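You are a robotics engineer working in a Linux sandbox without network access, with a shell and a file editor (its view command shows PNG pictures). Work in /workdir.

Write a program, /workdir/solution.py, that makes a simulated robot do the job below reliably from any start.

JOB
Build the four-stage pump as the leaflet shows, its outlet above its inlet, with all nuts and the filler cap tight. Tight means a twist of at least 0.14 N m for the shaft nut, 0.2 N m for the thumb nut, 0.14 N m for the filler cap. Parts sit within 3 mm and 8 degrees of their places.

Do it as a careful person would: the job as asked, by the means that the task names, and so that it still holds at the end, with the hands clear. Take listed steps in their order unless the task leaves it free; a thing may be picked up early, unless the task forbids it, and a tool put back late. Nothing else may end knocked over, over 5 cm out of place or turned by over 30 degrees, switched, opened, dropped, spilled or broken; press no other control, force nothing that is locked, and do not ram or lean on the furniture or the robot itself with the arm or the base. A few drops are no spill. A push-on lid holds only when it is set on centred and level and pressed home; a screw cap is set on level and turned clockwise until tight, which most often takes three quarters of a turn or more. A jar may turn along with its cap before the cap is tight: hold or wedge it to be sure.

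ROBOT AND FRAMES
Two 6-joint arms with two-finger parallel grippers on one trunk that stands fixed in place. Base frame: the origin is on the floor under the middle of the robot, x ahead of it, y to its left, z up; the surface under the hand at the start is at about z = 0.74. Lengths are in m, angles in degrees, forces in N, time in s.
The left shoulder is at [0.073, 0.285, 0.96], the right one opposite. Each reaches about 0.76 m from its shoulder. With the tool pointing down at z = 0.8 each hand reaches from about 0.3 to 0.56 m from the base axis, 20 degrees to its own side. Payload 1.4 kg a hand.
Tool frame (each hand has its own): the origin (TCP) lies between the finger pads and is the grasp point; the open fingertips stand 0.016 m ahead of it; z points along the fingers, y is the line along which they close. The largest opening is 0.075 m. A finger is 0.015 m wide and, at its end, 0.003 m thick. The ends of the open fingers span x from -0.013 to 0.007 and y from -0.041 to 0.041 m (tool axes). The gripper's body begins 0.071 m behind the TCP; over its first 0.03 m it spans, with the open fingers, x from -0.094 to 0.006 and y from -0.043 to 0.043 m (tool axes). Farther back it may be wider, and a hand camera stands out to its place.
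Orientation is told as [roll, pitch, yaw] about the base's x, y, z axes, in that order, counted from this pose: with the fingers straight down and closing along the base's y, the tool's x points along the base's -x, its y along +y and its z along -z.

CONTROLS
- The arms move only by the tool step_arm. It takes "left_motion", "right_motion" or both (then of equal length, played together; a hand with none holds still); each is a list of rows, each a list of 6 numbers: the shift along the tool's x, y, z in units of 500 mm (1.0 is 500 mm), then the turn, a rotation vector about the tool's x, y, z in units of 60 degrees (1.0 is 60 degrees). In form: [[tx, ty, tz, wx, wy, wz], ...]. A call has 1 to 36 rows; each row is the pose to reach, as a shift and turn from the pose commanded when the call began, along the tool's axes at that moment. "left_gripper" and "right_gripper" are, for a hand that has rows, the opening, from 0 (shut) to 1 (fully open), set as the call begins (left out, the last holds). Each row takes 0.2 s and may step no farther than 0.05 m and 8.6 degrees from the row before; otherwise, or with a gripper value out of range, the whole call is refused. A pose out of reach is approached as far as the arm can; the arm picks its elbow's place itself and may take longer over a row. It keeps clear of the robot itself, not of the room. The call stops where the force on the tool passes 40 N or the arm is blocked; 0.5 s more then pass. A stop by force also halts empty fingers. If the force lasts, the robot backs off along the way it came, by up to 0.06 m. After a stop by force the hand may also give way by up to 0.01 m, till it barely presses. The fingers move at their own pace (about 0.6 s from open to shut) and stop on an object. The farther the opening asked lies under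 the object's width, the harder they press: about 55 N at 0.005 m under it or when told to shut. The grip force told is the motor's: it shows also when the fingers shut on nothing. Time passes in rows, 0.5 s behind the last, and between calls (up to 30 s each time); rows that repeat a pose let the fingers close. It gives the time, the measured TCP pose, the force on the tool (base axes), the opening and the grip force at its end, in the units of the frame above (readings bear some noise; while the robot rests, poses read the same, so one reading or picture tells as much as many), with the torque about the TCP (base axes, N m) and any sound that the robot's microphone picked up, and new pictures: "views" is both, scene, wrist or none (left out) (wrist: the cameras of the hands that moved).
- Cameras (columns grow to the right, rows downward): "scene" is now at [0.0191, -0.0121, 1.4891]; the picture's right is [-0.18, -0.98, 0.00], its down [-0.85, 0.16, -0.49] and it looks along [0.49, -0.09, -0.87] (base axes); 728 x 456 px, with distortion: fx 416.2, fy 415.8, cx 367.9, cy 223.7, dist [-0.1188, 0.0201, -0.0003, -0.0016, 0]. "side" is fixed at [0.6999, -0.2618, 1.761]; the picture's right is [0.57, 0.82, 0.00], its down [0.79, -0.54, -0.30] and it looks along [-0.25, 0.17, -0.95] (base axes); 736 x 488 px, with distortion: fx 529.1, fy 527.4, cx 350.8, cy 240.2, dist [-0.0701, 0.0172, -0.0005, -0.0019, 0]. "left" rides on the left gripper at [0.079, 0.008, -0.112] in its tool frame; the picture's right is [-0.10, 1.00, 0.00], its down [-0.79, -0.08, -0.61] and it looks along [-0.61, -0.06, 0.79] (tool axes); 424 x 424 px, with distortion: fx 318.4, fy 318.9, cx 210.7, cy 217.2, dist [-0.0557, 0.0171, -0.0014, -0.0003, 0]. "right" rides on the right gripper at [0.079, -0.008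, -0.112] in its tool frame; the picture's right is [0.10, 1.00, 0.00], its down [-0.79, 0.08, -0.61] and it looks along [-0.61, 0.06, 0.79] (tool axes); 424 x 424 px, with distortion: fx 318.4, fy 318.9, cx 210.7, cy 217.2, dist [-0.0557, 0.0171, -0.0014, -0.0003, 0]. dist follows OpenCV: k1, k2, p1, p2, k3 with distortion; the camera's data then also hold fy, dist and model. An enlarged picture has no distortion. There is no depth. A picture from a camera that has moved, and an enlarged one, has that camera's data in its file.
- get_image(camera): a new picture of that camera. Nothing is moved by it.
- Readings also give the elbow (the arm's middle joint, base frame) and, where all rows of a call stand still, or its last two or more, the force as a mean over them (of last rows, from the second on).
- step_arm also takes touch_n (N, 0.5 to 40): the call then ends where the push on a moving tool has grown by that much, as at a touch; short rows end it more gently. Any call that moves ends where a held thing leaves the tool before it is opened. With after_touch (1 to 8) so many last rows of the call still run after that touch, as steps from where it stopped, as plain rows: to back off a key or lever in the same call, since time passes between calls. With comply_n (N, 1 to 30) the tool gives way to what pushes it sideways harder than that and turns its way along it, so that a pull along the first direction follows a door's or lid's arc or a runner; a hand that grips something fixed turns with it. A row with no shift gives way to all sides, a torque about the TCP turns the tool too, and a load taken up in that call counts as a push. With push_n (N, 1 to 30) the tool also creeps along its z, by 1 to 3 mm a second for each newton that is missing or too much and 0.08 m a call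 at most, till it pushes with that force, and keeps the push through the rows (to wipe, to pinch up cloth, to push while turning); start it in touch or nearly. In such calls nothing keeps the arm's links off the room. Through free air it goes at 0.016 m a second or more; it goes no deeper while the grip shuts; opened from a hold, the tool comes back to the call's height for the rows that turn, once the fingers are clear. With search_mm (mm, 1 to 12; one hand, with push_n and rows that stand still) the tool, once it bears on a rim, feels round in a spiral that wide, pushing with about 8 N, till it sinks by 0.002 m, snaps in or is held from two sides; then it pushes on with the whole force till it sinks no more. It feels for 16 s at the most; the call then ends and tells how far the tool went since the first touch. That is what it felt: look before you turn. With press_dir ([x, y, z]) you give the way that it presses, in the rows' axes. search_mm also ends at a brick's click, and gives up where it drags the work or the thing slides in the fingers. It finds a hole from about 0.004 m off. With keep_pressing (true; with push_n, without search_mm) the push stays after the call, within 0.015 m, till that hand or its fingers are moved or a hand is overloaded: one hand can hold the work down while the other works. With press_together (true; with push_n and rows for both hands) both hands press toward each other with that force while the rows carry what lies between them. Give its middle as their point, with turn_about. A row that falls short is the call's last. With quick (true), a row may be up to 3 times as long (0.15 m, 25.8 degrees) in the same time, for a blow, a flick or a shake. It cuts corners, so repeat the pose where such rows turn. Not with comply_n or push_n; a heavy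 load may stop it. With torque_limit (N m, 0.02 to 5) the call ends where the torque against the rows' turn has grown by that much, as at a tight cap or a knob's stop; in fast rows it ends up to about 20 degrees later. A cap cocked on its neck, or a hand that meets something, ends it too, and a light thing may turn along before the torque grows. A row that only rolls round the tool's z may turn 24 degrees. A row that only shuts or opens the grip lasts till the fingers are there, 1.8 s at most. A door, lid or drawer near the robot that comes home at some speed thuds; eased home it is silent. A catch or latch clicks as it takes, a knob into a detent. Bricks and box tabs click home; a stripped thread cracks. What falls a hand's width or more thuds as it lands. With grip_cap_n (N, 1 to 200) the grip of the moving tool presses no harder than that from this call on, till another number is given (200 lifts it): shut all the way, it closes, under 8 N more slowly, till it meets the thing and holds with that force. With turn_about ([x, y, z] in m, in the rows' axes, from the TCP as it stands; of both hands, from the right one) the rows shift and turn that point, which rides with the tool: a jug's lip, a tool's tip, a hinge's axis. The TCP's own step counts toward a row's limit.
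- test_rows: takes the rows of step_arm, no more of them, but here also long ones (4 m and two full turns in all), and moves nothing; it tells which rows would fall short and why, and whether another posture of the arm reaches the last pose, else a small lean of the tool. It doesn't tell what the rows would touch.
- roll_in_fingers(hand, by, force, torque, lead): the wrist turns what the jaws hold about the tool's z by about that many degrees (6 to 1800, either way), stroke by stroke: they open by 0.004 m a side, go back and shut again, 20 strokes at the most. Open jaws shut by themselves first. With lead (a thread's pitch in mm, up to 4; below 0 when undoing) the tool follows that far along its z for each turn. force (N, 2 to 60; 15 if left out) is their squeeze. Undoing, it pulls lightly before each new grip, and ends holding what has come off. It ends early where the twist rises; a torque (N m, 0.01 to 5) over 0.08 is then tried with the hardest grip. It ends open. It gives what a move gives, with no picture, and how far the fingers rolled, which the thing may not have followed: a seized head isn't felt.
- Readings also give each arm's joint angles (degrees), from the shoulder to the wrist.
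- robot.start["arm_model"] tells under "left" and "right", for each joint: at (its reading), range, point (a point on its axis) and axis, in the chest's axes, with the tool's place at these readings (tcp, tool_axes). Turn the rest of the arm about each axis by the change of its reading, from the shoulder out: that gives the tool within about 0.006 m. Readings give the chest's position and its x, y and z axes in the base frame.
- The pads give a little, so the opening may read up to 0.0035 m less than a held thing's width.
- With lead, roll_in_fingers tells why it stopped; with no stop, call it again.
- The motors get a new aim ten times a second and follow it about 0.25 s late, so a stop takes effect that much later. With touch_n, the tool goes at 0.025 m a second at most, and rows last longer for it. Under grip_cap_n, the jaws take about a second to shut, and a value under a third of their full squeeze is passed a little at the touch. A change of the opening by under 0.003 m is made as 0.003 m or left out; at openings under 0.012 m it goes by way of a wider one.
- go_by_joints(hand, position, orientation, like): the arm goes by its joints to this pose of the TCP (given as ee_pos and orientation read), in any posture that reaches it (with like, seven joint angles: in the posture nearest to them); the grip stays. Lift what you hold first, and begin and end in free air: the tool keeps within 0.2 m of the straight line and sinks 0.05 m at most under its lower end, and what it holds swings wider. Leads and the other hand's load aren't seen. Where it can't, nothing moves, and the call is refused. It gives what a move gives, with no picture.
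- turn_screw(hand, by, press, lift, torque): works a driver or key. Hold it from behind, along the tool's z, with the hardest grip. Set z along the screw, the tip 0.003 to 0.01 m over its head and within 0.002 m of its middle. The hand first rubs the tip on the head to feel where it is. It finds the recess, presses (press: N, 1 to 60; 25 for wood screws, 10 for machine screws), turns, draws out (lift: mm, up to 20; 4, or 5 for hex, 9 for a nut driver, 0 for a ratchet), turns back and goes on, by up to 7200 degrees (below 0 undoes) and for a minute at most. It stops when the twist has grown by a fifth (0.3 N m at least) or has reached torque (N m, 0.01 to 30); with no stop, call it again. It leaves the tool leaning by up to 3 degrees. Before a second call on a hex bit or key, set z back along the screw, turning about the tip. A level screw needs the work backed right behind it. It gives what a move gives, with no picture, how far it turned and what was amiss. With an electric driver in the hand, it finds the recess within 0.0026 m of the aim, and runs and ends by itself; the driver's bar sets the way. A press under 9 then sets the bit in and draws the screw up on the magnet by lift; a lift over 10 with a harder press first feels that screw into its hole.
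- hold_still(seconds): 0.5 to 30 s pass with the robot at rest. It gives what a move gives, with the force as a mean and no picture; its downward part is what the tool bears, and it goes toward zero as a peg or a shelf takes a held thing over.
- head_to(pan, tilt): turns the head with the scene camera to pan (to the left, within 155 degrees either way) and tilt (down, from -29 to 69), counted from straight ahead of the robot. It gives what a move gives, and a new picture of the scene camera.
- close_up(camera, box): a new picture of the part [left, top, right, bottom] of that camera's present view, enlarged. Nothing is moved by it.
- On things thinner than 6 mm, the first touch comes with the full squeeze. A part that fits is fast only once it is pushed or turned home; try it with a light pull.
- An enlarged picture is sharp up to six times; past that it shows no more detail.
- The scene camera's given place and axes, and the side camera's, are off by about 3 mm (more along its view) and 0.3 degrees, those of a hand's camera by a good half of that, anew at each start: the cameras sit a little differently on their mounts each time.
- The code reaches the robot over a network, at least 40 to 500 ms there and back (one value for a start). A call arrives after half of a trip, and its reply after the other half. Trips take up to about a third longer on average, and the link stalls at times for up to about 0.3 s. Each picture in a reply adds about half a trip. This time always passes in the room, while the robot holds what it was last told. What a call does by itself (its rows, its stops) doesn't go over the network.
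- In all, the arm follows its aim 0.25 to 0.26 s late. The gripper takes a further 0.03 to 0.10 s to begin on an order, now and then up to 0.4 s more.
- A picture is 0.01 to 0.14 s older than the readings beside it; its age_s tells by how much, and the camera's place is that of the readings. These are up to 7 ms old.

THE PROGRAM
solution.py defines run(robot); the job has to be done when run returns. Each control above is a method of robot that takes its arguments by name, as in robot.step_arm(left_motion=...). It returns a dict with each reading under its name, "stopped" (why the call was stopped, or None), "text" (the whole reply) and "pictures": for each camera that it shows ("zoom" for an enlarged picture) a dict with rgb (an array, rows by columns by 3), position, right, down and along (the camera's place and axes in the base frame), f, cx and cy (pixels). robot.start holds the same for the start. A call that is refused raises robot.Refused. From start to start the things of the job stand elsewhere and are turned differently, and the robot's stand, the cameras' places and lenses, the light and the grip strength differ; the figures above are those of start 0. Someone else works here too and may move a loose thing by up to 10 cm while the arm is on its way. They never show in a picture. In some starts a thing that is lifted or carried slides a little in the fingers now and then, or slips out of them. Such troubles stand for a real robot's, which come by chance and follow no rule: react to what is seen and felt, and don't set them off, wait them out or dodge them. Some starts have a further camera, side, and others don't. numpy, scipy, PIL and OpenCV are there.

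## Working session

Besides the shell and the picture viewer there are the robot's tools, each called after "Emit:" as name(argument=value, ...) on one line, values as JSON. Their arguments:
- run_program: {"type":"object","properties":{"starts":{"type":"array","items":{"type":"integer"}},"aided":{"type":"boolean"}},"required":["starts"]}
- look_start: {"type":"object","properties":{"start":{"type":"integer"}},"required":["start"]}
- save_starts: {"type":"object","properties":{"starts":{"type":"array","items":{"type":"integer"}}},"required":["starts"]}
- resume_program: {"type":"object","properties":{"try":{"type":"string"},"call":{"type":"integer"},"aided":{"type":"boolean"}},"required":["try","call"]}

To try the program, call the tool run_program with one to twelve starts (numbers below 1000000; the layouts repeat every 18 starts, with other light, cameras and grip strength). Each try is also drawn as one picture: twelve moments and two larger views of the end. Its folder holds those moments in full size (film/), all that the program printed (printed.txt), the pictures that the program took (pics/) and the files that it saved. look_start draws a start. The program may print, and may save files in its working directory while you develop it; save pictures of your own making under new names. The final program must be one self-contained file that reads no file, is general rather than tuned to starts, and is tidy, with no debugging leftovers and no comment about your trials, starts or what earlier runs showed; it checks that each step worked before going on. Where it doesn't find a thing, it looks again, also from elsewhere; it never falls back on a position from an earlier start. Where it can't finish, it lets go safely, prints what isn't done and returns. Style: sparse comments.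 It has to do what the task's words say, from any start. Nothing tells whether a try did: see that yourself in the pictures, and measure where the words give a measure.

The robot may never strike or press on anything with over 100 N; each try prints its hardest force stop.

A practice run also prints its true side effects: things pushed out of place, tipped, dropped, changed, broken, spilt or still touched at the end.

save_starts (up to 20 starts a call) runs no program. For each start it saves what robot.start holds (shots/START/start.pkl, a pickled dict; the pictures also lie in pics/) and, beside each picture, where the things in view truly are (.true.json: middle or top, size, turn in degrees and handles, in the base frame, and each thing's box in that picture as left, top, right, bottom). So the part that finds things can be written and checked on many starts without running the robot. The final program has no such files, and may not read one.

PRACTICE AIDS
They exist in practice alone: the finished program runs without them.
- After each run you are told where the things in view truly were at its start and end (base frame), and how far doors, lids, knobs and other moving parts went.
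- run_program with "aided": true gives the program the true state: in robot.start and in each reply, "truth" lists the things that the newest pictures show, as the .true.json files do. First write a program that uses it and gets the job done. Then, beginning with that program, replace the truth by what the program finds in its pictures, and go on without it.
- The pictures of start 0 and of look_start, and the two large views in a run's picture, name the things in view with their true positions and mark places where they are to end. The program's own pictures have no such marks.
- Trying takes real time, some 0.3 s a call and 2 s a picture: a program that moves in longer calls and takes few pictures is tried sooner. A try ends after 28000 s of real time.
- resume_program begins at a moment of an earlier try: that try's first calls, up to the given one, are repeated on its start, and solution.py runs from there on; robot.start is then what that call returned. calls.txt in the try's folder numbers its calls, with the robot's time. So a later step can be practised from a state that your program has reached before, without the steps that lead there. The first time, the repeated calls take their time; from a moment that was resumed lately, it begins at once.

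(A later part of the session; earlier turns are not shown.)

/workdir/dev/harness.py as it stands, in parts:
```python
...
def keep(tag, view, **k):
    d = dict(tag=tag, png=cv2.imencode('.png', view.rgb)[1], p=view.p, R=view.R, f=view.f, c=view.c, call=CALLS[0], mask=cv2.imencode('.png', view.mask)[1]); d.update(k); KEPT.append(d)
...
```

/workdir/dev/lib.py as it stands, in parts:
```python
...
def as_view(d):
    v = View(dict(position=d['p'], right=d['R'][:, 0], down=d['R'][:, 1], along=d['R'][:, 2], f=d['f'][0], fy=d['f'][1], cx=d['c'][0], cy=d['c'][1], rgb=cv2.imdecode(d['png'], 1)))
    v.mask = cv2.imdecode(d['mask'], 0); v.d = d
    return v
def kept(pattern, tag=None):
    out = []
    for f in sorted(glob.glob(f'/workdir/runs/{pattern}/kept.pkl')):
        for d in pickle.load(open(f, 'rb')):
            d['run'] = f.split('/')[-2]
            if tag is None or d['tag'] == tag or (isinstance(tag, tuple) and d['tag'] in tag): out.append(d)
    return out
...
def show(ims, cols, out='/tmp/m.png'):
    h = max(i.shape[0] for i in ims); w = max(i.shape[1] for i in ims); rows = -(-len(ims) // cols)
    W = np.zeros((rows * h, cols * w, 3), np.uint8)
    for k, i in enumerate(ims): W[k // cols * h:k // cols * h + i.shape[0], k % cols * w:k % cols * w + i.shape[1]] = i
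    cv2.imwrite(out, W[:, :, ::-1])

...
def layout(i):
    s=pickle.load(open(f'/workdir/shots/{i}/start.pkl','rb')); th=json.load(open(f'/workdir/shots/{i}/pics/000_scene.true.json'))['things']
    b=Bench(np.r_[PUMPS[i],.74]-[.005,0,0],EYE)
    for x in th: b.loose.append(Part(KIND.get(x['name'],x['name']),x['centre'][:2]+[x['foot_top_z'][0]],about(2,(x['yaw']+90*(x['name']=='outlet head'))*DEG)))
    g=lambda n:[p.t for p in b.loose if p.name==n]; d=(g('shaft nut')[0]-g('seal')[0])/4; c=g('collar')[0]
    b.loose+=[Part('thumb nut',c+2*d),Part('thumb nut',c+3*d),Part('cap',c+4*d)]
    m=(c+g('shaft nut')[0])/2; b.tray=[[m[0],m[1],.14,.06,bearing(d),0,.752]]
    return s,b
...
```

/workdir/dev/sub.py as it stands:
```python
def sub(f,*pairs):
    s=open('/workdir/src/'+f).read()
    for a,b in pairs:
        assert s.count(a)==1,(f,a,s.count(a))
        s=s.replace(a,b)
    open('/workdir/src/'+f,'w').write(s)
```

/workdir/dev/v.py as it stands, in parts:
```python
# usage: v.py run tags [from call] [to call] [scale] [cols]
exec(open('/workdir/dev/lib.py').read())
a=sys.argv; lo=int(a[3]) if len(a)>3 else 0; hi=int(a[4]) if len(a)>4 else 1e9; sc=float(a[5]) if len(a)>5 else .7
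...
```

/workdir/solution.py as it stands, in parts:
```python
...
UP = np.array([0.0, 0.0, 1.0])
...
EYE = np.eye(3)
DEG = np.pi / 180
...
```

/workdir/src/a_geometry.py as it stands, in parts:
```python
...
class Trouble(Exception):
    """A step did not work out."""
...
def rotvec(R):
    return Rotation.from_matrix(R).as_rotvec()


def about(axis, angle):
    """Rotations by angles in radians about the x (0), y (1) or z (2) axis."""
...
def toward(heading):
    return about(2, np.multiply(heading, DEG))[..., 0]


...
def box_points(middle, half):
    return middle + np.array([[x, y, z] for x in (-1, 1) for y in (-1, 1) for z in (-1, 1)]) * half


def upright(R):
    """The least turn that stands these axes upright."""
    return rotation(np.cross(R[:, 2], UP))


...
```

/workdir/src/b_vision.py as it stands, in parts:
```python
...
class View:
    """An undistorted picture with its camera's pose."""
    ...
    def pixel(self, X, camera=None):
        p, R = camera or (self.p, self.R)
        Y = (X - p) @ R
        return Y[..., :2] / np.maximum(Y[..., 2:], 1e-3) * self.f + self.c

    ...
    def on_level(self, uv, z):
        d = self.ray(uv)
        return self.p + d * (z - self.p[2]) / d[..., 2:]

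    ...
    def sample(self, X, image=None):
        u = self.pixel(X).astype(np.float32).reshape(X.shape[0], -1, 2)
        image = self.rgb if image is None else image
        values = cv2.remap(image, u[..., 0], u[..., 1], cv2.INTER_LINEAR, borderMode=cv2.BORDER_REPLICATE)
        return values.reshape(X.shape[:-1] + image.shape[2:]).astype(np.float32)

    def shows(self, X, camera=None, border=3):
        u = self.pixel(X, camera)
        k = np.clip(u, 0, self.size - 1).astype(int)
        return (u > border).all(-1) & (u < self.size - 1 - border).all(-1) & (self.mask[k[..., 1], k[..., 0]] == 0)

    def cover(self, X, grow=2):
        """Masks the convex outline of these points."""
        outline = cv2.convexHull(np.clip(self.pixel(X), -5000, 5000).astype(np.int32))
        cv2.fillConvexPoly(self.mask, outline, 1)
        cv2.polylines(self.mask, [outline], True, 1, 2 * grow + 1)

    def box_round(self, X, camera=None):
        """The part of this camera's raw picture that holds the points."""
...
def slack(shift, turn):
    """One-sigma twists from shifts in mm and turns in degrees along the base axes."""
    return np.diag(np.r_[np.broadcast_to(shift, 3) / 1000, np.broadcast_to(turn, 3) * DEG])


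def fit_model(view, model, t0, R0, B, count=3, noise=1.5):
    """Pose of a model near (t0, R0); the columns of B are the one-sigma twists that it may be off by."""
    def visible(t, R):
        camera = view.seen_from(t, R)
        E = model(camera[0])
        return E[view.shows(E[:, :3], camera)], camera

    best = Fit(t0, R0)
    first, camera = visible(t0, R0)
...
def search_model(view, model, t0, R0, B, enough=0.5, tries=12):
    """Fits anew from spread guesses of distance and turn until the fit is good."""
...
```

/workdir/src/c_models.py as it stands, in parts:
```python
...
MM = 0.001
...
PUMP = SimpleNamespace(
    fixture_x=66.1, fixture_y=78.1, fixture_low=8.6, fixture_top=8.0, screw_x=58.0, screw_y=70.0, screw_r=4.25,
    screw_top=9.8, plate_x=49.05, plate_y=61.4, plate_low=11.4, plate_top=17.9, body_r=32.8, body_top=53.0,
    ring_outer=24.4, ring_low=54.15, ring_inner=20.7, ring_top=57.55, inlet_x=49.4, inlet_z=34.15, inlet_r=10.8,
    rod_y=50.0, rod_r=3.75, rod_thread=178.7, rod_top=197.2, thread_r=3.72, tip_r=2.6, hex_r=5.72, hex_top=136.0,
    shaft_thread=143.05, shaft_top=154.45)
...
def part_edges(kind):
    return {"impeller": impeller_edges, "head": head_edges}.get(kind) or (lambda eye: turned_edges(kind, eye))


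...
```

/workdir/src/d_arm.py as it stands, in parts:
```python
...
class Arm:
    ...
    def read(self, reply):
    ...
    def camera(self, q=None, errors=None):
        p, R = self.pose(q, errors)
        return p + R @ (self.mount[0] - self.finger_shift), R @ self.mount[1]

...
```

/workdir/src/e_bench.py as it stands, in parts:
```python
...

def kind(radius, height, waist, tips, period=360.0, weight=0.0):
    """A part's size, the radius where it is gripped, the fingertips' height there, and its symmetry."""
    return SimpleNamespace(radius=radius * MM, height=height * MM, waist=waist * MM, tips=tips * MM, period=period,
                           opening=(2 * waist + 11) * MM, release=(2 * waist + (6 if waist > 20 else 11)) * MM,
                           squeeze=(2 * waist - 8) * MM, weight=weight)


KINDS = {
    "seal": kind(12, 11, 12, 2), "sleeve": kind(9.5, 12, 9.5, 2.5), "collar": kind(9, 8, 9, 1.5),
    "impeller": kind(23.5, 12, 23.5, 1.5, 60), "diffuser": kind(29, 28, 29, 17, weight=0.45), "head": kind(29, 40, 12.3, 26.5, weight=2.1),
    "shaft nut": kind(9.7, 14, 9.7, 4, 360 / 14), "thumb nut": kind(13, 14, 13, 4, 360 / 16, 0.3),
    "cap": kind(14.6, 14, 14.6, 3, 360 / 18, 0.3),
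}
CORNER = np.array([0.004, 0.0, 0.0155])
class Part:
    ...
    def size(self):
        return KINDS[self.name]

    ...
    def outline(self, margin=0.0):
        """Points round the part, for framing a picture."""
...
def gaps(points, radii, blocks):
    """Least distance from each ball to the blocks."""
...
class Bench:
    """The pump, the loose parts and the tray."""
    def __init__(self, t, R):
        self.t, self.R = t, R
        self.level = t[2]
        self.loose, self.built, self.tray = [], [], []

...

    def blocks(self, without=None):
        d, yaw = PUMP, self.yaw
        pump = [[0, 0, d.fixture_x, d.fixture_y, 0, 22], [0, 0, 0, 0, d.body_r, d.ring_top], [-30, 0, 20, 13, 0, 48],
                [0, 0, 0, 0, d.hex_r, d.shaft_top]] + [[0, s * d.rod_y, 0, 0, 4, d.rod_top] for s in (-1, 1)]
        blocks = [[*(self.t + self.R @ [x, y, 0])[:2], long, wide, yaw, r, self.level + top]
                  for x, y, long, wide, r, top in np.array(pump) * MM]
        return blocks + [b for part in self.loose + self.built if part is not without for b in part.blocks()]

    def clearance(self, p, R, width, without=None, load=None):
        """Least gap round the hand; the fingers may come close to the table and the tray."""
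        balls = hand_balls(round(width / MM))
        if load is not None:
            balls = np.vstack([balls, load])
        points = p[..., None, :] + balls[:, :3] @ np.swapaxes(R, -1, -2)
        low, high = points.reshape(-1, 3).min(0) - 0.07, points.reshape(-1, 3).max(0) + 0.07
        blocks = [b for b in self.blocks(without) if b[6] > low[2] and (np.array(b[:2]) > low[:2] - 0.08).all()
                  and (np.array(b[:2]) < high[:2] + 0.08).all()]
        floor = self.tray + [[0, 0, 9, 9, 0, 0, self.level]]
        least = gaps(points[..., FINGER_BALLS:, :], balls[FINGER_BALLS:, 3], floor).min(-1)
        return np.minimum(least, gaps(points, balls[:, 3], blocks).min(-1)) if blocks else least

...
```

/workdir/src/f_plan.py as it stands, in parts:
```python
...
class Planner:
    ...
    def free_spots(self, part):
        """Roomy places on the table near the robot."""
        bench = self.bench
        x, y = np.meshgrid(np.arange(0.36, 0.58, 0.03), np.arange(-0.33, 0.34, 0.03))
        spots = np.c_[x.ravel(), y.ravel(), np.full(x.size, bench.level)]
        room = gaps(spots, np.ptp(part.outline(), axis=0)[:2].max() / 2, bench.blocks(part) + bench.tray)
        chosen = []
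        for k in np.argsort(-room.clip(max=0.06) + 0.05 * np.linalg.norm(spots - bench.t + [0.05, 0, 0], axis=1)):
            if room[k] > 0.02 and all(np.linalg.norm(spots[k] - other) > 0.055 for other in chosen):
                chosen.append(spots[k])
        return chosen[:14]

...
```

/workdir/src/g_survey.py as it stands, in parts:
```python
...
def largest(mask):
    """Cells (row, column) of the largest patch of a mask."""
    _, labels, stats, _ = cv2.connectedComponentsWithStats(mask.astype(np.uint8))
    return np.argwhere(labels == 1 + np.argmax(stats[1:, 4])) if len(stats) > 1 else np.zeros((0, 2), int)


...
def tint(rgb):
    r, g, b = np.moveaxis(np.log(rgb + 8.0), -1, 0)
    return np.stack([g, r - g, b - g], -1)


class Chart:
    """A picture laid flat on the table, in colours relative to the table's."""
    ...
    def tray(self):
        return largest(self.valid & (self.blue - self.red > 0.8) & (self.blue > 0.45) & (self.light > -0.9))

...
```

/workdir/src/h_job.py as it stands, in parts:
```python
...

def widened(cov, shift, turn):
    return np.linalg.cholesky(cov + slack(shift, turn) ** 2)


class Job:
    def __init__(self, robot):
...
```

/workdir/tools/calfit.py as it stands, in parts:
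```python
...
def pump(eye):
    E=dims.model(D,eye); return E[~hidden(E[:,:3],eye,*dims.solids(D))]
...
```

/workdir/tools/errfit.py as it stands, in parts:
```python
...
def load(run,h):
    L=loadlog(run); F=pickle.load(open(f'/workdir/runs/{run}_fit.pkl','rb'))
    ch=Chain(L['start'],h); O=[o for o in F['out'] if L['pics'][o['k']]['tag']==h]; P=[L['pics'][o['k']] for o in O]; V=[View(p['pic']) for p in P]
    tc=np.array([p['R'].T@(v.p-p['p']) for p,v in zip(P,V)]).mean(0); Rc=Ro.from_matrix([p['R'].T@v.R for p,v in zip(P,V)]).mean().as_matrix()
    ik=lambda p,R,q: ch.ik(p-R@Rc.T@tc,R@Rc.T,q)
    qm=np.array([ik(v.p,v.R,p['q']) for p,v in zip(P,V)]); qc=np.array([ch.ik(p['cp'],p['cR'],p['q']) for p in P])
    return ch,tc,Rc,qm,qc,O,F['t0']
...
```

View /tmp/m.png

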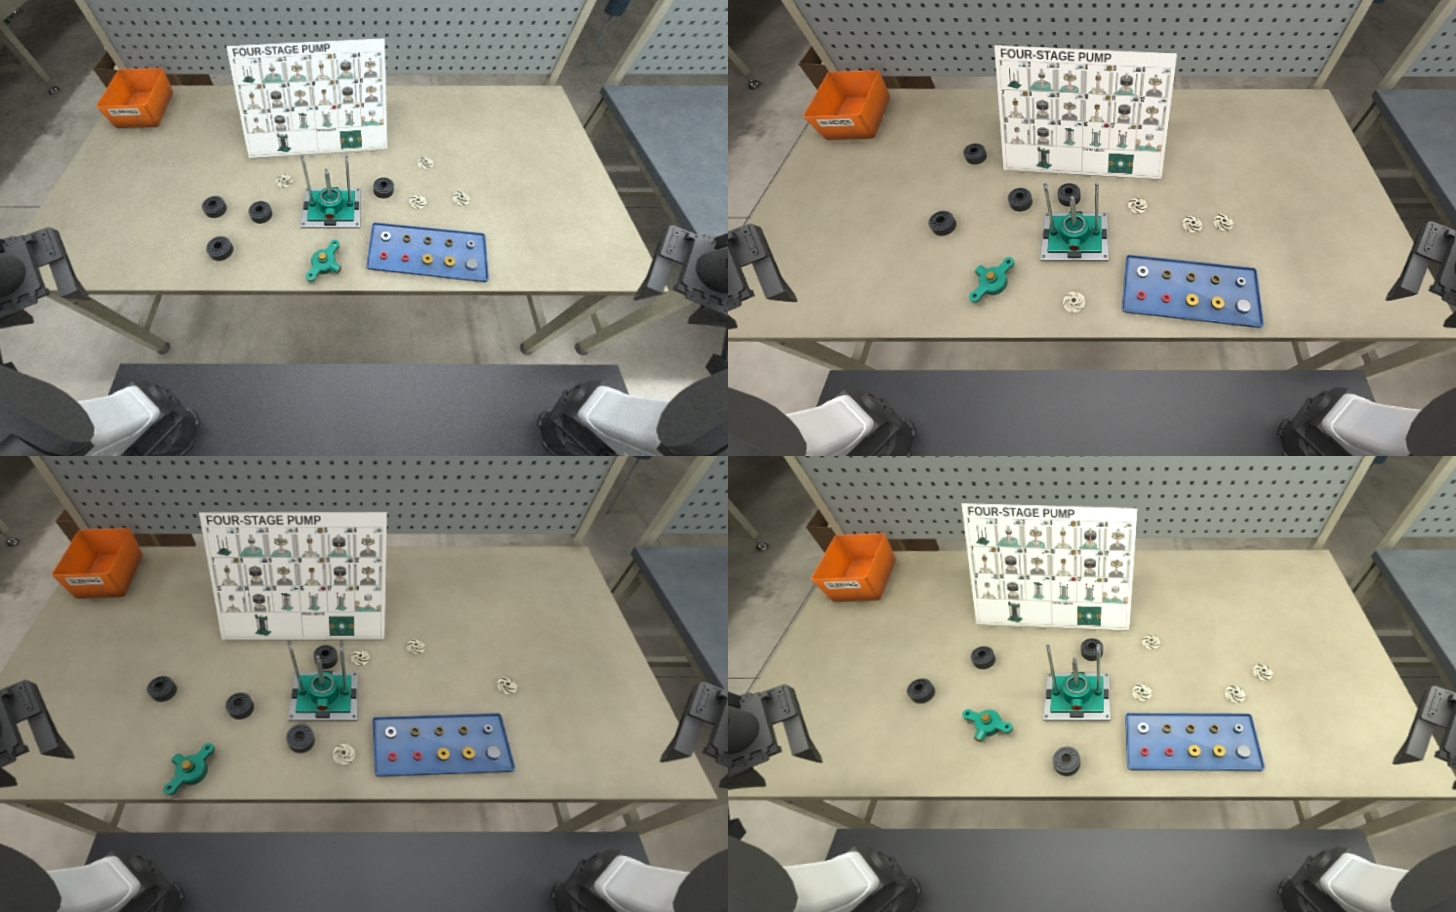

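```bash
cd /workdir; mkdir -p bak; cp -r src bak/src_$(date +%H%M); cat > dev/scenes.py <<'E'
exec(open('/workdir/dev/lib.py').read())
def scenes():
    for f in sorted(glob.glob('/workdir/runs/004_start*/pics/003_scene.png')):
        d=json.load(open(f.replace('.png','.json'))); d['rgb']=cv2.imread(f)[:,:,::-1]; yield int(f.split('start')[1].split('/')[0]),View(d)
    for d in kept('025*','scene'): yield int(d['run'].split('start')[1]),as_view(d)
E
cat > /tmp/a2.py <<'E'
exec(open('/workdir/dev/scenes.py').read())
np.set_printoptions(precision=2)
for n,v in scenes():
    c=Chart(v,.74); s,b=layout(n%18)
    x,y,_,_,yaw,_,_=b.tray[0]
    pts=np.array([[x,y,.744]])+np.outer(np.linspace(-.1,.1,20),toward(yaw))
    col=tint(v.sample(pts[None]))[0]-c.table
    blue=largest(c.valid&(c.blue-c.red>0.45)&(c.light>-1.2))
    r=cv2.minAreaRect(blue.astype(np.float32))
    # leaflet: whitest
    far=c.colours[270:,250:450].reshape(-1,3); top=far[far[:,0]>np.percentile(far[:,0],70)]
    print(n,'tray',np.median(col,0),len(blue),np.array(r[0])*CELL+c.ORIGIN-[x,y],np.array(r[1])*CELL,'%.0f %.0f'%(r[2],yaw),'leaf',np.median(top,0))
E
python3 /tmp/a2.py
```

```text
0 tray [-0.19 -0.26  0.42] 8688 [ 0.01 -0.01] [0.14 0.3 ] 11 -79 leaf [ 0.34 -0.03  0.09]
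10 tray [-0.12 -0.21  0.37] 8309 [0.01 0.  ] [0.29 0.14] 89 -92 leaf [ 0.31 -0.04  0.11]
11 tray [-0.13 -0.24  0.38] 8288 [ 0.01 -0.  ] [0.14 0.29] 8 -82 leaf [ 0.31 -0.04  0.1 ]
12 tray [-0.17 -0.25  0.39] 8664 [ 0.01 -0.  ] [0.14 0.3 ] 5 -85 leaf [ 0.31 -0.03  0.1 ]
14 tray [-0.1  -0.23  0.39] 8531 [ 0. -0.] [0.14 0.29] 5 -84 leaf [ 0.32 -0.05  0.12]
15 tray [-0.11 -0.21  0.37] 8409 [ 0. -0.] [0.29 0.14] 82 -98 leaf [ 0.28 -0.04  0.11]
17 tray [-0.11 -0.24  0.38] 8349 [0.01 0.  ] [0.29 0.14] 83 -97 leaf [ 0.25 -0.03  0.09]
4 tray [-0.22 -0.29  0.41] 8597 [ 0.01 -0.01] [0.14 0.29] 2 -88 leaf [ 0.32 -0.03  0.09]
5 tray [-0.15 -0.26  0.39] 8535 [ 0.01 -0.  ] [0.14 0.29] 5 -85 leaf [ 0.33 -0.03  0.1 ]
7 tray [-0.11 -0.2   0.36] 7713 [ 0. -0.] [0.29 0.13] 90 -88 leaf [ 0.28 -0.04  0.11]
8 tray [-0.17 -0.26  0.41] 8339 [-0. -0.] [0.29 0.14] 87 -94 leaf [nan nan nan]
9 tray [-0.19 -0.27  0.39] 8603 [0.01 0.  ] [0.14 0.29] 9 -82 leaf [ 0.33 -0.03  0.09]
107 tray [-0.14 -0.24  0.39] 8391 [ 0. -0.] [0.29 0.14] 83 -97 leaf [ 0.25 -0.04  0.11]
20 tray [-0.14 -0.23  0.38] 8523 [ 0.01 -0.01] [0.29 0.14] 83 -97 leaf [ 0.28 -0.04  0.1 ]
39 tray [-0.13 -0.24  0.38] 8385 [0. 0.] [0.14 0.29] 2 -88 leaf [ 0.28 -0.03  0.1 ]
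67 tray [-0.12 -0.21  0.37] 8310 [ 0.   -0.01] [0.13 0.29] -0 -91 leaf [ 0.26 -0.04  0.14]
88 tray [-0.12 -0.18  0.36] 7837 [ 0. -0.] [0.14 0.29] 9 -81 leaf [ 0.09 -0.05  0.17]
numpy/_core/fromnumeric.py:3860: RuntimeWarning: Mean of empty slice.
  return _methods._mean(a, axis=axis, dtype=dtype,
numpy/_core/_methods.py:136: RuntimeWarning: invalid value encountered in divide
  ret = um.true_divide(
```

```bash
cd /workdir; cat > /tmp/a3.py <<'E'
exec(open('/workdir/dev/scenes.py').read())
np.set_printoptions(precision=2)
res={}
for d in kept('025*','scene'):
    n=int(d['run'].split('start')[1]); v=as_view(d); c=Chart(v,.74); s,b=layout(n%18)
    tiles=[as_view(t) for t in kept(d['run'],'tile')]
    for part in b.loose:
        tv=min(tiles,key=lambda t:np.abs((t.pixel(part.t)-t.size/2)/t.size).max())
        B=slack([4,4,.1],[.02,.02,5])
        def fit(name):
            per=KINDS[name].period
            ys=np.arange(0,per,10) if per<360 else [part.yaw] if name=='head' else [0]
            return max((fit_model(tv,part_edges(name),part.t,about(2,y*DEG),B,count=2) for y in ys),key=lambda f:f.score)
        t0=time.time(); f=fit(part.name); dt=time.time()-t0
        ring_=f.t+.78*part.size.radius*toward(np.arange(0,360,15))+min(part.size.height,.028)*UP
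        col=np.median(tint(tv.sample(ring_[None]))[0],0)-c.table
        others={k:fit(k).score for k in KINDS if k!=part.name and k!='head' and abs(KINDS[k].radius-part.size.radius)<.008}
        o=max(others,key=others.get)
        res.setdefault(part.name,[]).append((f.score,others[o],o,col,(f.t-part.t)[:2]*1e3,dt))
print(tv.size)
for k,r in res.items():
    C=np.array([x[3] for x in r]); print(k,'score',np.array([min(x[0] for x in r),np.median([x[0] for x in r])]),'rival',max((round(x[1]-x[0],2),x[2]) for x in r),'col',np.median(C,0),C.min(0),C.max(0),'err',np.abs([x[4] for x in r]).max(0),'%.2fs'%r[0][5])
E
python3 /tmp/a3.py
```

```text
[728 453]
seal score [0.65 0.72] rival (np.float64(-0.17), 'thumb nut') col [ 0.27 -0.04  0.12] [ 0.09 -0.05  0.11] [ 0.3  -0.04  0.17] err [4.47 5.19] 0.04s
impeller score [0.68 0.77] rival (np.float64(-0.45), 'diffuser') col [-0.13 -0.01 -0.01] [-0.18 -0.01 -0.02] [0.01 0.03 0.01] err [7.12 4.88] 0.20s
sleeve score [0.8  0.82] rival (np.float64(-0.3), 'shaft nut') col [-0.29  0.13 -0.38] [-0.4   0.12 -0.42] [-0.2   0.17 -0.36] err [4.8  5.17] 0.02s
diffuser score [0.64 0.71] rival (np.float64(-0.31), 'impeller') col [-0.77 -0.07  0.17] [-0.97 -0.08  0.16] [-0.52 -0.03  0.18] err [9.65 8.47] 0.03s
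head score [0.72 0.77] rival (np.float64(-0.42), 'diffuser') col [-0.26 -1.23 -0.01] [-0.32 -1.31 -0.01] [-0.23 -1.08  0.01] err [7.33 9.06] 0.04s
collar score [0.79 0.83] rival (np.float64(-0.21), 'shaft nut') col [-0.84  0.93  0.08] [-0.89  0.87  0.08] [-0.8   0.98  0.09] err [4.81 4.76] 0.03s
shaft nut score [0.72 0.75] rival (np.float64(-0.13), 'collar') col [-0.03 -0.06  0.15] [-0.03 -0.06  0.15] [ 0.09 -0.03  0.16] err [4.45 4.82] 0.07s
thumb nut score [0.75 0.79] rival (np.float64(-0.38), 'cap') col [-0.1   0.14 -0.54] [-0.21  0.12 -0.54] [-0.01  0.15 -0.53] err [4.8  4.45] 0.08s
cap score [0.68 0.69] rival (np.float64(-0.33), 'thumb nut') col [-0.12 -0.06  0.16] [-0.2  -0.06  0.15] [ 0.05 -0.02  0.16] err [4.96 4.49] 0.05s
```

```bash
cd /workdir; cat > src/g_survey.py <<'E'


# ---------------------------------------------------------------- surveying the table

TABLE = 0.74
CELL = 0.002


def largest(mask):
    """Cells (row, column) of the largest patch of a mask."""
    _, labels, stats, _ = cv2.connectedComponentsWithStats(mask.astype(np.uint8))
    return np.argwhere(labels == 1 + np.argmax(stats[1:, 4])) if len(stats) > 1 else np.zeros((0, 2), int)


def disc(radius):
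    return cv2.getStructuringElement(cv2.MORPH_ELLIPSE, (2 * radius + 1,) * 2)


def morphed(mask, how, radius):
    return cv2.morphologyEx(mask.astype(np.uint8), how, disc(radius)) > 0


def tint(rgb):
    """Brightness, redness and blueness, as logarithms."""
    r, g, b = np.moveaxis(np.log(rgb + 8.0), -1, 0)
    return np.stack([g, r - g, b - g], -1)


class HeadCamera:
    def __init__(self, robot):
        self.robot = robot
        self.turn(0, 56)

    def turn(self, pan, tilt):
        self.lens = View(self.robot.head_to(pan=pan, tilt=tilt)["pictures"]["scene"])

    def look(self, points):
        return View(self.robot.close_up(camera="scene", box=self.lens.box_round(points))["pictures"]["zoom"])

    @staticmethod
    def uncertainty(_):
        return slack(0.3, 0.1)


class Chart:
    """A picture laid flat on the table, in colours relative to the table's."""

    ORIGIN = np.array([0.2, -0.64])
    SHAPE = (340, 640)

    def __init__(self, view):
        self.view = view
        self.points = self.place(np.stack(np.indices(self.SHAPE), -1))
        self.valid = view.shows(self.points)
        colours = tint(view.sample(self.points))
        self.table = np.median(colours[self.valid & (np.abs(self.points[..., 0] - 0.52) < 0.2)], axis=0)
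        self.colours = colours - self.table
        self.light, self.red, self.blue = np.moveaxis(self.colours, -1, 0)
        self.green = self.valid & (self.red < -0.6)
        self.bluish = self.valid & (self.blue - self.red > 0.38) & ~self.green
        self.plain = morphed(self.valid & (np.abs(self.light) < 0.35) & (np.abs(self.blue - self.red) < 0.07), cv2.MORPH_OPEN, 3)

    def place(self, cells):
        xy = self.ORIGIN + np.asarray(cells) * CELL
        return np.concatenate([xy, np.full(xy.shape[:-1] + (1,), TABLE)], -1)

    def hull(self, cells, grow=0):
        mask = np.zeros(self.SHAPE, np.uint8)
        if len(cells) > 2:
            cv2.fillConvexPoly(mask, cv2.convexHull(np.round(cells[:, ::-1]).astype(np.int32)), 1)
        return morphed(mask, cv2.MORPH_DILATE if grow > 0 else cv2.MORPH_ERODE, abs(grow))

    def shade(self, points, grow=1):
        """The cells that a convex thing hides."""
        return self.hull((self.view.on_level(self.view.pixel(points), TABLE)[:, :2] - self.ORIGIN) / CELL, grow)

    def footprint(self, block, grow=0):
        x, y, long, wide, yaw = block[:5]
        return self.shade([x, y, TABLE] + box_points(0, [long, wide, 0]) @ about(2, yaw * DEG).T, grow)

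    def tray(self):
        cells = largest(self.bluish)
        if len(cells) < 2000:
            return []
        top = TABLE + 0.012
        rim = self.view.on_level(self.view.pixel(self.place(cells)), top - 0.006)[:, :2]
        middle, sides, yaw = cv2.minAreaRect(rim.astype(np.float32))
        return [[*middle, *np.divide(sides, 2), yaw, 0, top]]

    def leaflet(self):
        """A wall along the foot of the leaflet's stand."""
        white = self.valid & (self.light > 0.03) & (self.blue - self.red > 0.08) & (self.points[..., 0] > 0.55)
        cells = largest(morphed(morphed(white, cv2.MORPH_OPEN, 1), cv2.MORPH_CLOSE, 2))
        if len(cells) < 1500:
            return []
        sheet = self.hull(cells)
        columns = np.flatnonzero(sheet.any(0))
        foot = self.place(np.c_[sheet.argmax(0)[columns], columns])
        inner = foot[len(foot) // 5:-len(foot) // 5]
        slope, offset = np.polyfit(inner[:, 1], inner[:, 0], 1)
        ends = foot[foot[:, 0] < slope * foot[:, 1] + offset + 0.01][[0, -1], 1]
        return [[slope * ends.mean() + offset + 0.15, ends.mean(), 0.15, np.ptp(ends) / 2 + 0.005, -np.arctan(slope) / DEG, 0, TABLE + 0.3]]

    def things(self, tray):
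        """The cells where something covers the table or the tray."""
        weight = self.plain.astype(np.float32)[..., None]
        smooth = cv2.GaussianBlur(np.dstack([self.colours * weight, weight]), (0, 0), 12)
        odd = np.linalg.norm((self.colours - smooth[..., :3] / (smooth[..., 3:] + 1e-4)) * [1, 1.5, 1.5], axis=-1)
        covered = cv2.GaussianBlur(odd.clip(max=0.3), (0, 0), 1.5) > 0.06 + np.median(odd[self.plain])
        for block in tray:
            covered &= ~(self.footprint(block, 5) & ((self.light < 0) & (np.abs(self.blue - self.red - 0.1) < 0.2) | self.bluish))
            covered |= self.footprint(block, -3) & ~self.bluish
        return morphed(covered, cv2.MORPH_CLOSE, 1)


def find_pump(camera):
    """The pump's base: the green thing that its edge model fits."""
    for pan, tilt in ((0, 56), (15, 54), (-15, 54), (0, 48)):
        camera.turn(pan, tilt)
        chart = Chart(camera.lens)
        green = morphed(chart.green, cv2.MORPH_CLOSE, 4)
        for _ in range(2):
            cells = largest(green)
            if len(cells) > 300:
                green[tuple(cells.T)] = False
                t = chart.view.on_level(chart.view.pixel(chart.place(cells.mean(0))), TABLE + 0.022) - 0.022 * UP
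                view = camera.look(box_points(t + 0.07 * UP, [0.07, 0.09, 0.1]))
                fit = search_model(view, base_edges, t, EYE, slack([8, 8, 0.1], [0.02, 0.02, 2]))
                log("pump", fit.t * 1e3, rotvec(fit.R) / DEG, fit.score)
                if fit.score > 0.4:
                    return Bench(fit.t, fit.R)
    raise Trouble("the pump's base is not in sight")


class Survey:
    """Brings the list of loose parts up to date from one camera's view."""

    def __init__(self, bench, camera, points):
        self.bench, self.camera = bench, camera
        self.chart = chart = Chart(camera.look(points))
        if isinstance(camera, HeadCamera):
            bench.tray, bench.walls = chart.tray() or bench.tray, bench.walls or chart.leaflet()
        self.seen = chart.valid & chart.hull(np.argwhere(chart.plain), -3)
        for block in bench.walls:
            self.seen &= ~chart.footprint(block, 1)
        for solid in bench.outlines():
            self.seen &= ~chart.shade(solid, 2)
        self.covered = chart.things(bench.tray) & self.seen
        bench.loose = [part for part in bench.loose if self.still_there(part)]
        for part in bench.loose:
            self.covered &= ~chart.shade(part.outline(), 3)
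        for _ in range(30):
            depth = cv2.distanceTransform(ndimage.binary_fill_holes(self.covered).astype(np.uint8), cv2.DIST_L2, 5) * CELL
            cell = np.unravel_index(depth.argmax(), depth.shape)
            if depth[cell] < 0.0065:
                break
            self.identify(chart.place(cell), depth[cell])

    def still_there(self, part):
        top = part.t + part.size.radius * toward(np.arange(0, 360, 45)) + min(part.size.height, 0.024) * UP
        cells = self.chart.shade(top, 0)
        return (cells & self.seen).sum() < 0.4 * cells.sum() + 1 or self.covered[cells & self.seen].mean() > 0.5

    def identify(self, spot, radius):
        """Looks closely at a patch and lists the part whose edges and colour fit it best."""
        bench, chart = self.bench, self.chart
        view = self.camera.look(box_points(spot, [0.05, 0.05, 0.02]))
        for solid in bench.outlines():
            view.cover(solid)
        in_tray = bench.tray and gaps(spot + 0.005 * UP, 0, bench.tray) < 0
        B = self.camera.uncertainty(spot)
        B = widened(B @ B.T, [3 + 150 * radius] * 2 + [0.3], [0.1, 0.1, 5])
        best, rating = None, 0.42
        for name, size in KINDS.items():
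            if not 0.35 * size.radius < radius < size.radius + 0.014:
                continue
            t = chart.view.on_level(chart.view.pixel(spot), TABLE + size.height / 2) * [1, 1, 0] + (TABLE + 0.0035 * bool(in_tray)) * UP
            rim = 0.78 * size.radius * toward(np.arange(0, 360, 15)) + min(size.height, 0.028) * UP
            if name == "head" and not (chart.green & chart.shade(t + rim)).any():
                continue
            yaws = np.arange(0, size.period, 10) if size.period < 360 or name == "head" else [0]
            fit = max((fit_model(view, part_edges(name), t, about(2, yaw * DEG), B, 2) for yaw in yaws), key=lambda fit: fit.score)
            hue = (np.median(tint(view.sample(fit.t + rim[None]))[0], axis=0) - chart.table)[1:]
            score = fit.score - 0.3 * np.linalg.norm(hue - size.hue)
            if score > rating:
                best, rating = Part(name, fit.t, upright(fit.R) @ fit.R), score
        log("identify", spot[:2], "%.0f" % (radius * 1e3), best and best.name, "%.2f" % rating)
        if best is None:
            keep("unknown", view, spot=spot)
        self.covered &= ~chart.shade(spot + (radius + 0.004) * toward(np.arange(0, 360, 30)))
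        if best:
            self.covered &= ~chart.shade(best.outline(), 3)
            bench.loose = [part for part in bench.loose if np.linalg.norm(part.t - best.t) > best.size.radius] + [best]
E
python3 - <<'E'
exec(open('/workdir/dev/sub.py').read())
sub('e_bench.py',
('''def kind(radius, height, waist, tips, period=360.0, weight=0.0):
    """A part's size, the radius where it is gripped, the fingertips' height there, and its symmetry."""
''','''def kind(radius, height, waist, tips, hue, period=360.0, weight=0.0):
    """A part's size, the radius where it is gripped, the fingertips' height there, its colour and its symmetry."""
'''),
('squeeze=(2 * waist - 8) * MM, weight=weight)','squeeze=(2 * waist - 8) * MM, hue=hue, weight=weight)'),
('''    "seal": kind(12, 11, 12, 2), "sleeve": kind(9.5, 12, 9.5, 2.5), "collar": kind(9, 8, 9, 1.5),
    "impeller": kind(23.5, 12, 23.5, 1.5, 60), "diffuser": kind(29, 28, 29, 17, weight=0.45), "head": kind(29, 40, 12.3, 26.5, weight=2.1),
    "shaft nut": kind(9.7, 14, 9.7, 4, 360 / 14), "thumb nut": kind(13, 14, 13, 4, 360 / 16, 0.3),
    "cap": kind(14.6, 14, 14.6, 3, 360 / 18, 0.3),
''','''    "seal": kind(12, 11, 12, 2, (-0.04, 0.13)),
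    "impeller": kind(23.5, 12, 23.5, 1.5, (0, 0), 60),
    "sleeve": kind(9.5, 12, 9.5, 2.5, (0.13, -0.38)),
    "diffuser": kind(29, 28, 29, 17, (-0.07, 0.17), weight=0.45),
    "shaft nut": kind(9.7, 14, 9.7, 4, (-0.06, 0.15), 360 / 14),
    "head": kind(29, 40, 12.3, 26.5, (-1.2, 0), weight=2.1),
    "collar": kind(9, 8, 9, 1.5, (0.93, 0.08)),
    "thumb nut": kind(13, 14, 13, 4, (0.14, -0.54), 360 / 16, 0.3),
    "cap": kind(14.6, 14, 14.6, 3, (-0.06, 0.16), 360 / 18, 0.3),
'''),
('self.loose, self.built, self.tray = [], [], []','self.loose, self.built, self.tray, self.walls = [], [], [], []'),
('''    def blocks(self, without=None):
''','''    def outlines(self):
        """Corner points of convex pieces that make up the pump."""
        d = PUMP
        pieces = [box_points([0, 0, 9], [d.fixture_x, d.fixture_y, 9]), box_points([0, 0, 35], [28, 30, 22]),
                  box_points([0, 0, d.shaft_top / 2], [5, 5, d.shaft_top / 2])]
        pieces += [box_points([0, s * d.rod_y, d.rod_top / 2], [4, 4, d.rod_top / 2]) for s in (-1, 1)]
        return [self.t + piece * MM @ self.R.T for piece in pieces] + [part.outline() for part in self.built]

    def blocks(self, without=None):
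'''),
('''        blocks = [b for b in self.blocks(without) if b[6] > low[2] and (np.array(b[:2]) > low[:2] - 0.08).all()
                  and (np.array(b[:2]) < high[:2] + 0.08).all()]
''','''        blocks = self.walls + [b for b in self.blocks(without) if b[6] > low[2] and (np.array(b[:2]) > low[:2] - 0.08).all()
                               and (np.array(b[:2]) < high[:2] + 0.08).all()]
'''))
sub('h_job.py',('''def widened(cov, shift, turn):
    return np.linalg.cholesky(cov + slack(shift, turn) ** 2)


''',''))
sub('b_vision.py',('''def fit_model(''','''def widened(cov, shift, turn):
    return np.linalg.cholesky(cov + slack(shift, turn) ** 2)


def fit_model('''))
sub('f_plan.py',('bench.blocks(part) + bench.tray)','bench.blocks(part) + bench.tray + bench.walls)'))
E
cat > /tmp/a4.py <<'E'
exec(open('/workdir/dev/scenes.py').read())
np.set_printoptions(precision=3)
LOG=[]
def log(*a): LOG.append(' '.join(map(str,a)))
class Cam(HeadCamera):
    def __init__(s,v,tiles): s.lens=v; s.tiles=tiles
    def turn(s,*a): pass
    def look(s,points):
        if np.ptp(points,axis=0).max()>.4: return s.lens
        m=points.mean(0); t=min(s.tiles,key=lambda t:np.abs((t.pixel(m)-t.size/2)/t.size).max()); t.mask[:]=0; return t
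ims=[]
for d in kept('025*','scene'):
    n=int(d['run'].split('start')[1]); v=as_view(d); s,b0=layout(n%18); LOG.clear()
    cam=Cam(v,[as_view(t) for t in kept(d['run'],'tile')]); t0=time.time()
    b=find_pump(cam); S=Survey(b,cam,box_points([.55,0,.74],[.3,.6,0]))
    print(n,LOG[0],len(b.loose),'%.1fs'%(time.time()-t0),np.array(b.tray),np.array(b.walls))
    for p in b0.loose:
        m=min((np.linalg.norm(q.t-p.t) for q in b.loose if q.name==p.name),default=9)
        if m>.013: print('  missed',p.name,p.t,m)
    print([l for l in LOG if 'None' in l], min(l.split()[-1] for l in LOG[1:] if 'None' not in l))
    n0=len(LOG); Survey(b,cam,box_points([.55,0,.74],[.3,.6,0])); print('  again',len(b.loose),len(LOG)-n0)
    c=S.chart; cov=c.things(b.tray)&S.seen
    im=v.sample(c.points); im[~S.seen]*=.4; im[cov&~morphed(cov,cv2.MORPH_ERODE,1)]=(255,0,255); ims.append(im[::-1,::-1].astype(np.uint8))
show(ims[:4],2)
E
python3 /tmp/a4.py
```

```text
107 pump [584.407  98.197 739.985] [-0.001  0.002 -0.149] 0.7561640622780232 10 7.8s [[ 0.451 -0.147  0.146  0.068 83.191  0.     0.752]] [[0.946 0.154 0.15  0.215 5.314 0.    1.04 ]]
  missed seal [ 0.493 -0.044  0.744] 9
  missed sleeve [ 0.487 -0.096  0.744] 9
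  missed sleeve [ 0.481 -0.149  0.744] 9
  missed sleeve [ 0.475 -0.202  0.744] 9
  missed collar [ 0.439 -0.037  0.744] 9
  missed collar [ 0.433 -0.09   0.744] 9
  missed shaft nut [ 0.468 -0.254  0.744] 9
  missed thumb nut [ 0.426 -0.142  0.744] 0.056422108856232285
  missed cap [ 0.414 -0.247  0.744] 9
['identify [0.2   0.156] 153 None 0.42', 'identify [0.266 0.388] 86 None 0.42', 'identify [0.298 0.528] 54 None 0.42', 'identify [ 0.304 -0.416] 53 None 0.42', 'identify [ 0.298 -0.54 ] 52 None 0.42', 'identify [ 0.306 -0.022] 46 None 0.42', 'identify [ 0.318 -0.162] 34 None 0.42', 'identify [0.316 0.638] 31 None 0.42', 'identify [ 0.2  -0.03] 26 None 0.42', 'identify [0.326 0.284] 26 None 0.42', 'identify [ 0.332 -0.228] 26 None 0.42', 'identify [ 0.326 -0.096] 26 None 0.42', 'identify [ 0.34  -0.316] 21 None 0.42', 'identify [0.332 0.044] 19 None 0.42', 'identify [ 0.218 -0.454] 19 None 0.42', 'identify [ 0.218 -0.336] 18 None 0.42', 'identify [0.876 0.384] 18 None 0.42', 'identify [ 0.242 -0.374] 17 None 0.42', 'identify [ 0.334 -0.606] 16 None 0.42', 'identify [ 0.238 -0.498] 16 None 0.42'] 0.70
  again 13 30
20 pump [494.444  48.856 740.02 ] [-0.    -0.002  0.134] 0.597184774486124 10 7.7s [[ 0.358 -0.207  0.147  0.069 83.157  0.     0.752]] [[ 0.846  0.039  0.15   0.22  -4.725  0.     1.04 ]]
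  missed seal [ 0.392 -0.102  0.744] 9
  missed sleeve [ 0.386 -0.154  0.744] 9
  missed sleeve [ 0.38  -0.207  0.744] 9
  missed sleeve [ 0.373 -0.26   0.744] 9
  missed head [0.376 0.231 0.74 ] 9
  missed collar [ 0.338 -0.095  0.744] 9
  missed collar [ 0.331 -0.148  0.744] 9
  missed shaft nut [ 0.367 -0.312  0.744] 9
  missed cap [ 0.313 -0.305  0.744] 9
['identify [0.2   0.018] 54 None 0.42', 'identify [ 0.202 -0.57 ] 50 None 0.42', 'identify [0.38 0.23] 43 None 0.42', 'identify [ 0.218 -0.43 ] 40 None 0.42', 'identify [0.23  0.346] 30 None 0.42', 'identify [ 0.256 -0.074] 24 None 0.42', 'identify [ 0.252 -0.166] 24 None 0.42', 'identify [0.234 0.446] 24 None 0.42', 'identify [ 0.236 -0.498] 22 None 0.42', 'identify [ 0.25  -0.246] 22 None 0.42', 'identify [0.252 0.152] 20 None 0.42', 'identify [0.252 0.212] 18 None 0.42', 'identify [0.248 0.108] 18 None 0.42', 'identify [ 0.26 -0.12] 16 None 0.42', 'identify [0.254 0.252] 16 None 0.42', 'identify [0.252 0.29 ] 15 None 0.42', 'identify [ 0.878 -0.202] 15 None 0.42', 'identify [0.242 0.514] 15 None 0.42', 'identify [ 0.252 -0.358] 15 None 0.42', 'identify [0.878 0.274] 14 None 0.42'] 0.69
  again 13 30
39 pump [486.111 100.816 739.977] [ 0.001 -0.    -0.113] 0.6988353693706848 10 7.4s [[ 0.366 -0.156  0.068  0.145  2.121  0.     0.752]] [[0.814 0.172 0.15  0.217 0.    0.    1.04 ]]
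  missed seal [ 0.391 -0.051  0.744] 9
  missed sleeve [ 0.393 -0.104  0.744] 9
  missed sleeve [ 0.395 -0.157  0.744] 9
  missed sleeve [ 0.397 -0.21   0.744] 9
  missed head [0.312 0.368 0.74 ] 9
  missed collar [ 0.336 -0.053  0.744] 9
  missed collar [ 0.338 -0.106  0.744] 9
  missed shaft nut [ 0.398 -0.263  0.744] 9
  missed cap [ 0.343 -0.265  0.744] 9
['identify [ 0.2  -0.54] 54 None 0.42', 'identify [0.2   0.528] 52 None 0.42', 'identify [ 0.2   -0.408] 50 None 0.42', 'identify [0.308 0.37 ] 44 None 0.42', 'identify [0.846 0.422] 28 None 0.42', 'identify [0.226 0.606] 26 None 0.42', 'identify [ 0.246 -0.004] 24 None 0.42', 'identify [ 0.248 -0.144] 23 None 0.42', 'identify [ 0.23  -0.616] 23 None 0.42', 'identify [ 0.25  -0.218] 22 None 0.42', 'identify [ 0.252 -0.094] 20 None 0.42', 'identify [0.794 0.412] 20 None 0.42', 'identify [0.238 0.372] 19 None 0.42', 'identify [ 0.236 -0.472] 17 None 0.42', 'identify [ 0.252 -0.05 ] 16 None 0.42', 'identify [ 0.34 -0.64] 16 None 0.42', 'identify [0.238 0.04 ] 15 None 0.42', 'identify [0.25  0.308] 15 None 0.42', 'identify [0.752 0.404] 14 None 0.42', 'identify [0.2  0.38] 13 None 0.42'] 0.69
  again 15 30
67 pump [484.994  44.792 739.987] [-0.004  0.     0.126] 0.6004166957025353 11 8.4s [[ 0.371 -0.211  0.145  0.068 89.569  0.     0.752]] [[ 0.861  0.123  0.15   0.216 -3.066  0.     1.04 ]]
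  missed seal [ 0.4   -0.1    0.744] 9
  missed sleeve [ 0.4   -0.153  0.744] 9
  missed sleeve [ 0.399 -0.206  0.744] 9
  missed sleeve [ 0.399 -0.259  0.744] 9
  missed collar [ 0.345 -0.1    0.744] 9
  missed collar [ 0.345 -0.153  0.744] 9
  missed shaft nut [ 0.398 -0.312  0.744] 9
  missed cap [ 0.343 -0.312  0.744] 9
['identify [ 0.2  -0.46] 54 None 0.42', 'identify [ 0.2  -0.02] 54 None 0.42', 'identify [0.2   0.094] 54 None 0.42', 'identify [0.2   0.208] 54 None 0.42', 'identify [0.2  0.32] 52 None 0.42', 'identify [ 0.22 -0.18] 34 None 0.42', 'identify [0.348 0.638] 24 None 0.42', 'identify [ 0.242 -0.114] 22 None 0.42', 'identify [ 0.23  -0.536] 22 None 0.42', 'identify [ 0.234 -0.25 ] 21 None 0.42', 'identify [0.23 0.42] 21 None 0.42', 'identify [0.876 0.36 ] 20 None 0.42', 'identify [ 0.244 -0.348] 19 None 0.42', 'identify [0.236 0.464] 18 None 0.42', 'identify [ 0.248 -0.298] 16 None 0.42', 'identify [ 0.238 -0.58 ] 15 None 0.42', 'identify [ 0.238 -0.394] 15 None 0.42', 'identify [0.238 0.38 ] 14 None 0.42', 'identify [0.24  0.502] 14 None 0.42'] 0.65
  again 17 30
88 pump [486.835 150.978 740.005] [0.005 0.006 0.023] 0.7303698318568408 10 7.5s [[ 0.37  -0.139  0.068  0.145  8.881  0.     0.752]] [[ 0.842  0.263  0.15   0.218 -2.595  0.     1.04 ]]
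  missed seal [ 0.382 -0.031  0.744] 9
  missed sleeve [ 0.39  -0.083  0.744] 9
  missed impeller [ 0.659 -0.195  0.74 ] 0.09643612430019759
  missed sleeve [ 0.398 -0.135  0.744] 9
  missed sleeve [ 0.406 -0.188  0.744] 9
  missed head [0.414 0.38  0.74 ] 9
  missed collar [ 0.327 -0.039  0.744] 9
  missed collar [ 0.335 -0.091  0.744] 9
  missed shaft nut [ 0.414 -0.24   0.744] 9
['identify [0.2  0.02] 54 None 0.42', 'identify [ 0.2   -0.514] 52 None 0.42', 'identify [0.2   0.132] 52 None 0.42', 'identify [ 0.206 -0.38 ] 47 None 0.42', 'identify [0.412 0.382] 45 None 0.42', 'identify [0.22  0.394] 30 None 0.42', 'identify [ 0.25  -0.152] 28 None 0.42', 'identify [ 0.36 -0.64] 24 None 0.42', 'identify [ 0.25  -0.094] 24 None 0.42', 'identify [ 0.23  -0.588] 22 None 0.42', 'identify [0.23 0.49] 22 None 0.42', 'identify [ 0.248 -0.044] 20 None 0.42', 'identify [ 0.244 -0.206] 19 None 0.42', 'identify [0.234 0.204] 19 None 0.42', 'identify [ 0.248 -0.26 ] 19 None 0.42', 'identify [ 0.234 -0.446] 19 None 0.42', 'identify [0.234 0.536] 17 None 0.42', 'identify [0.242 0.274] 17 None 0.42', 'identify [0.786 0.504] 17 None 0.42', 'identify [0.236 0.344] 17 None 0.42'] 0.66
  again 15 30
```

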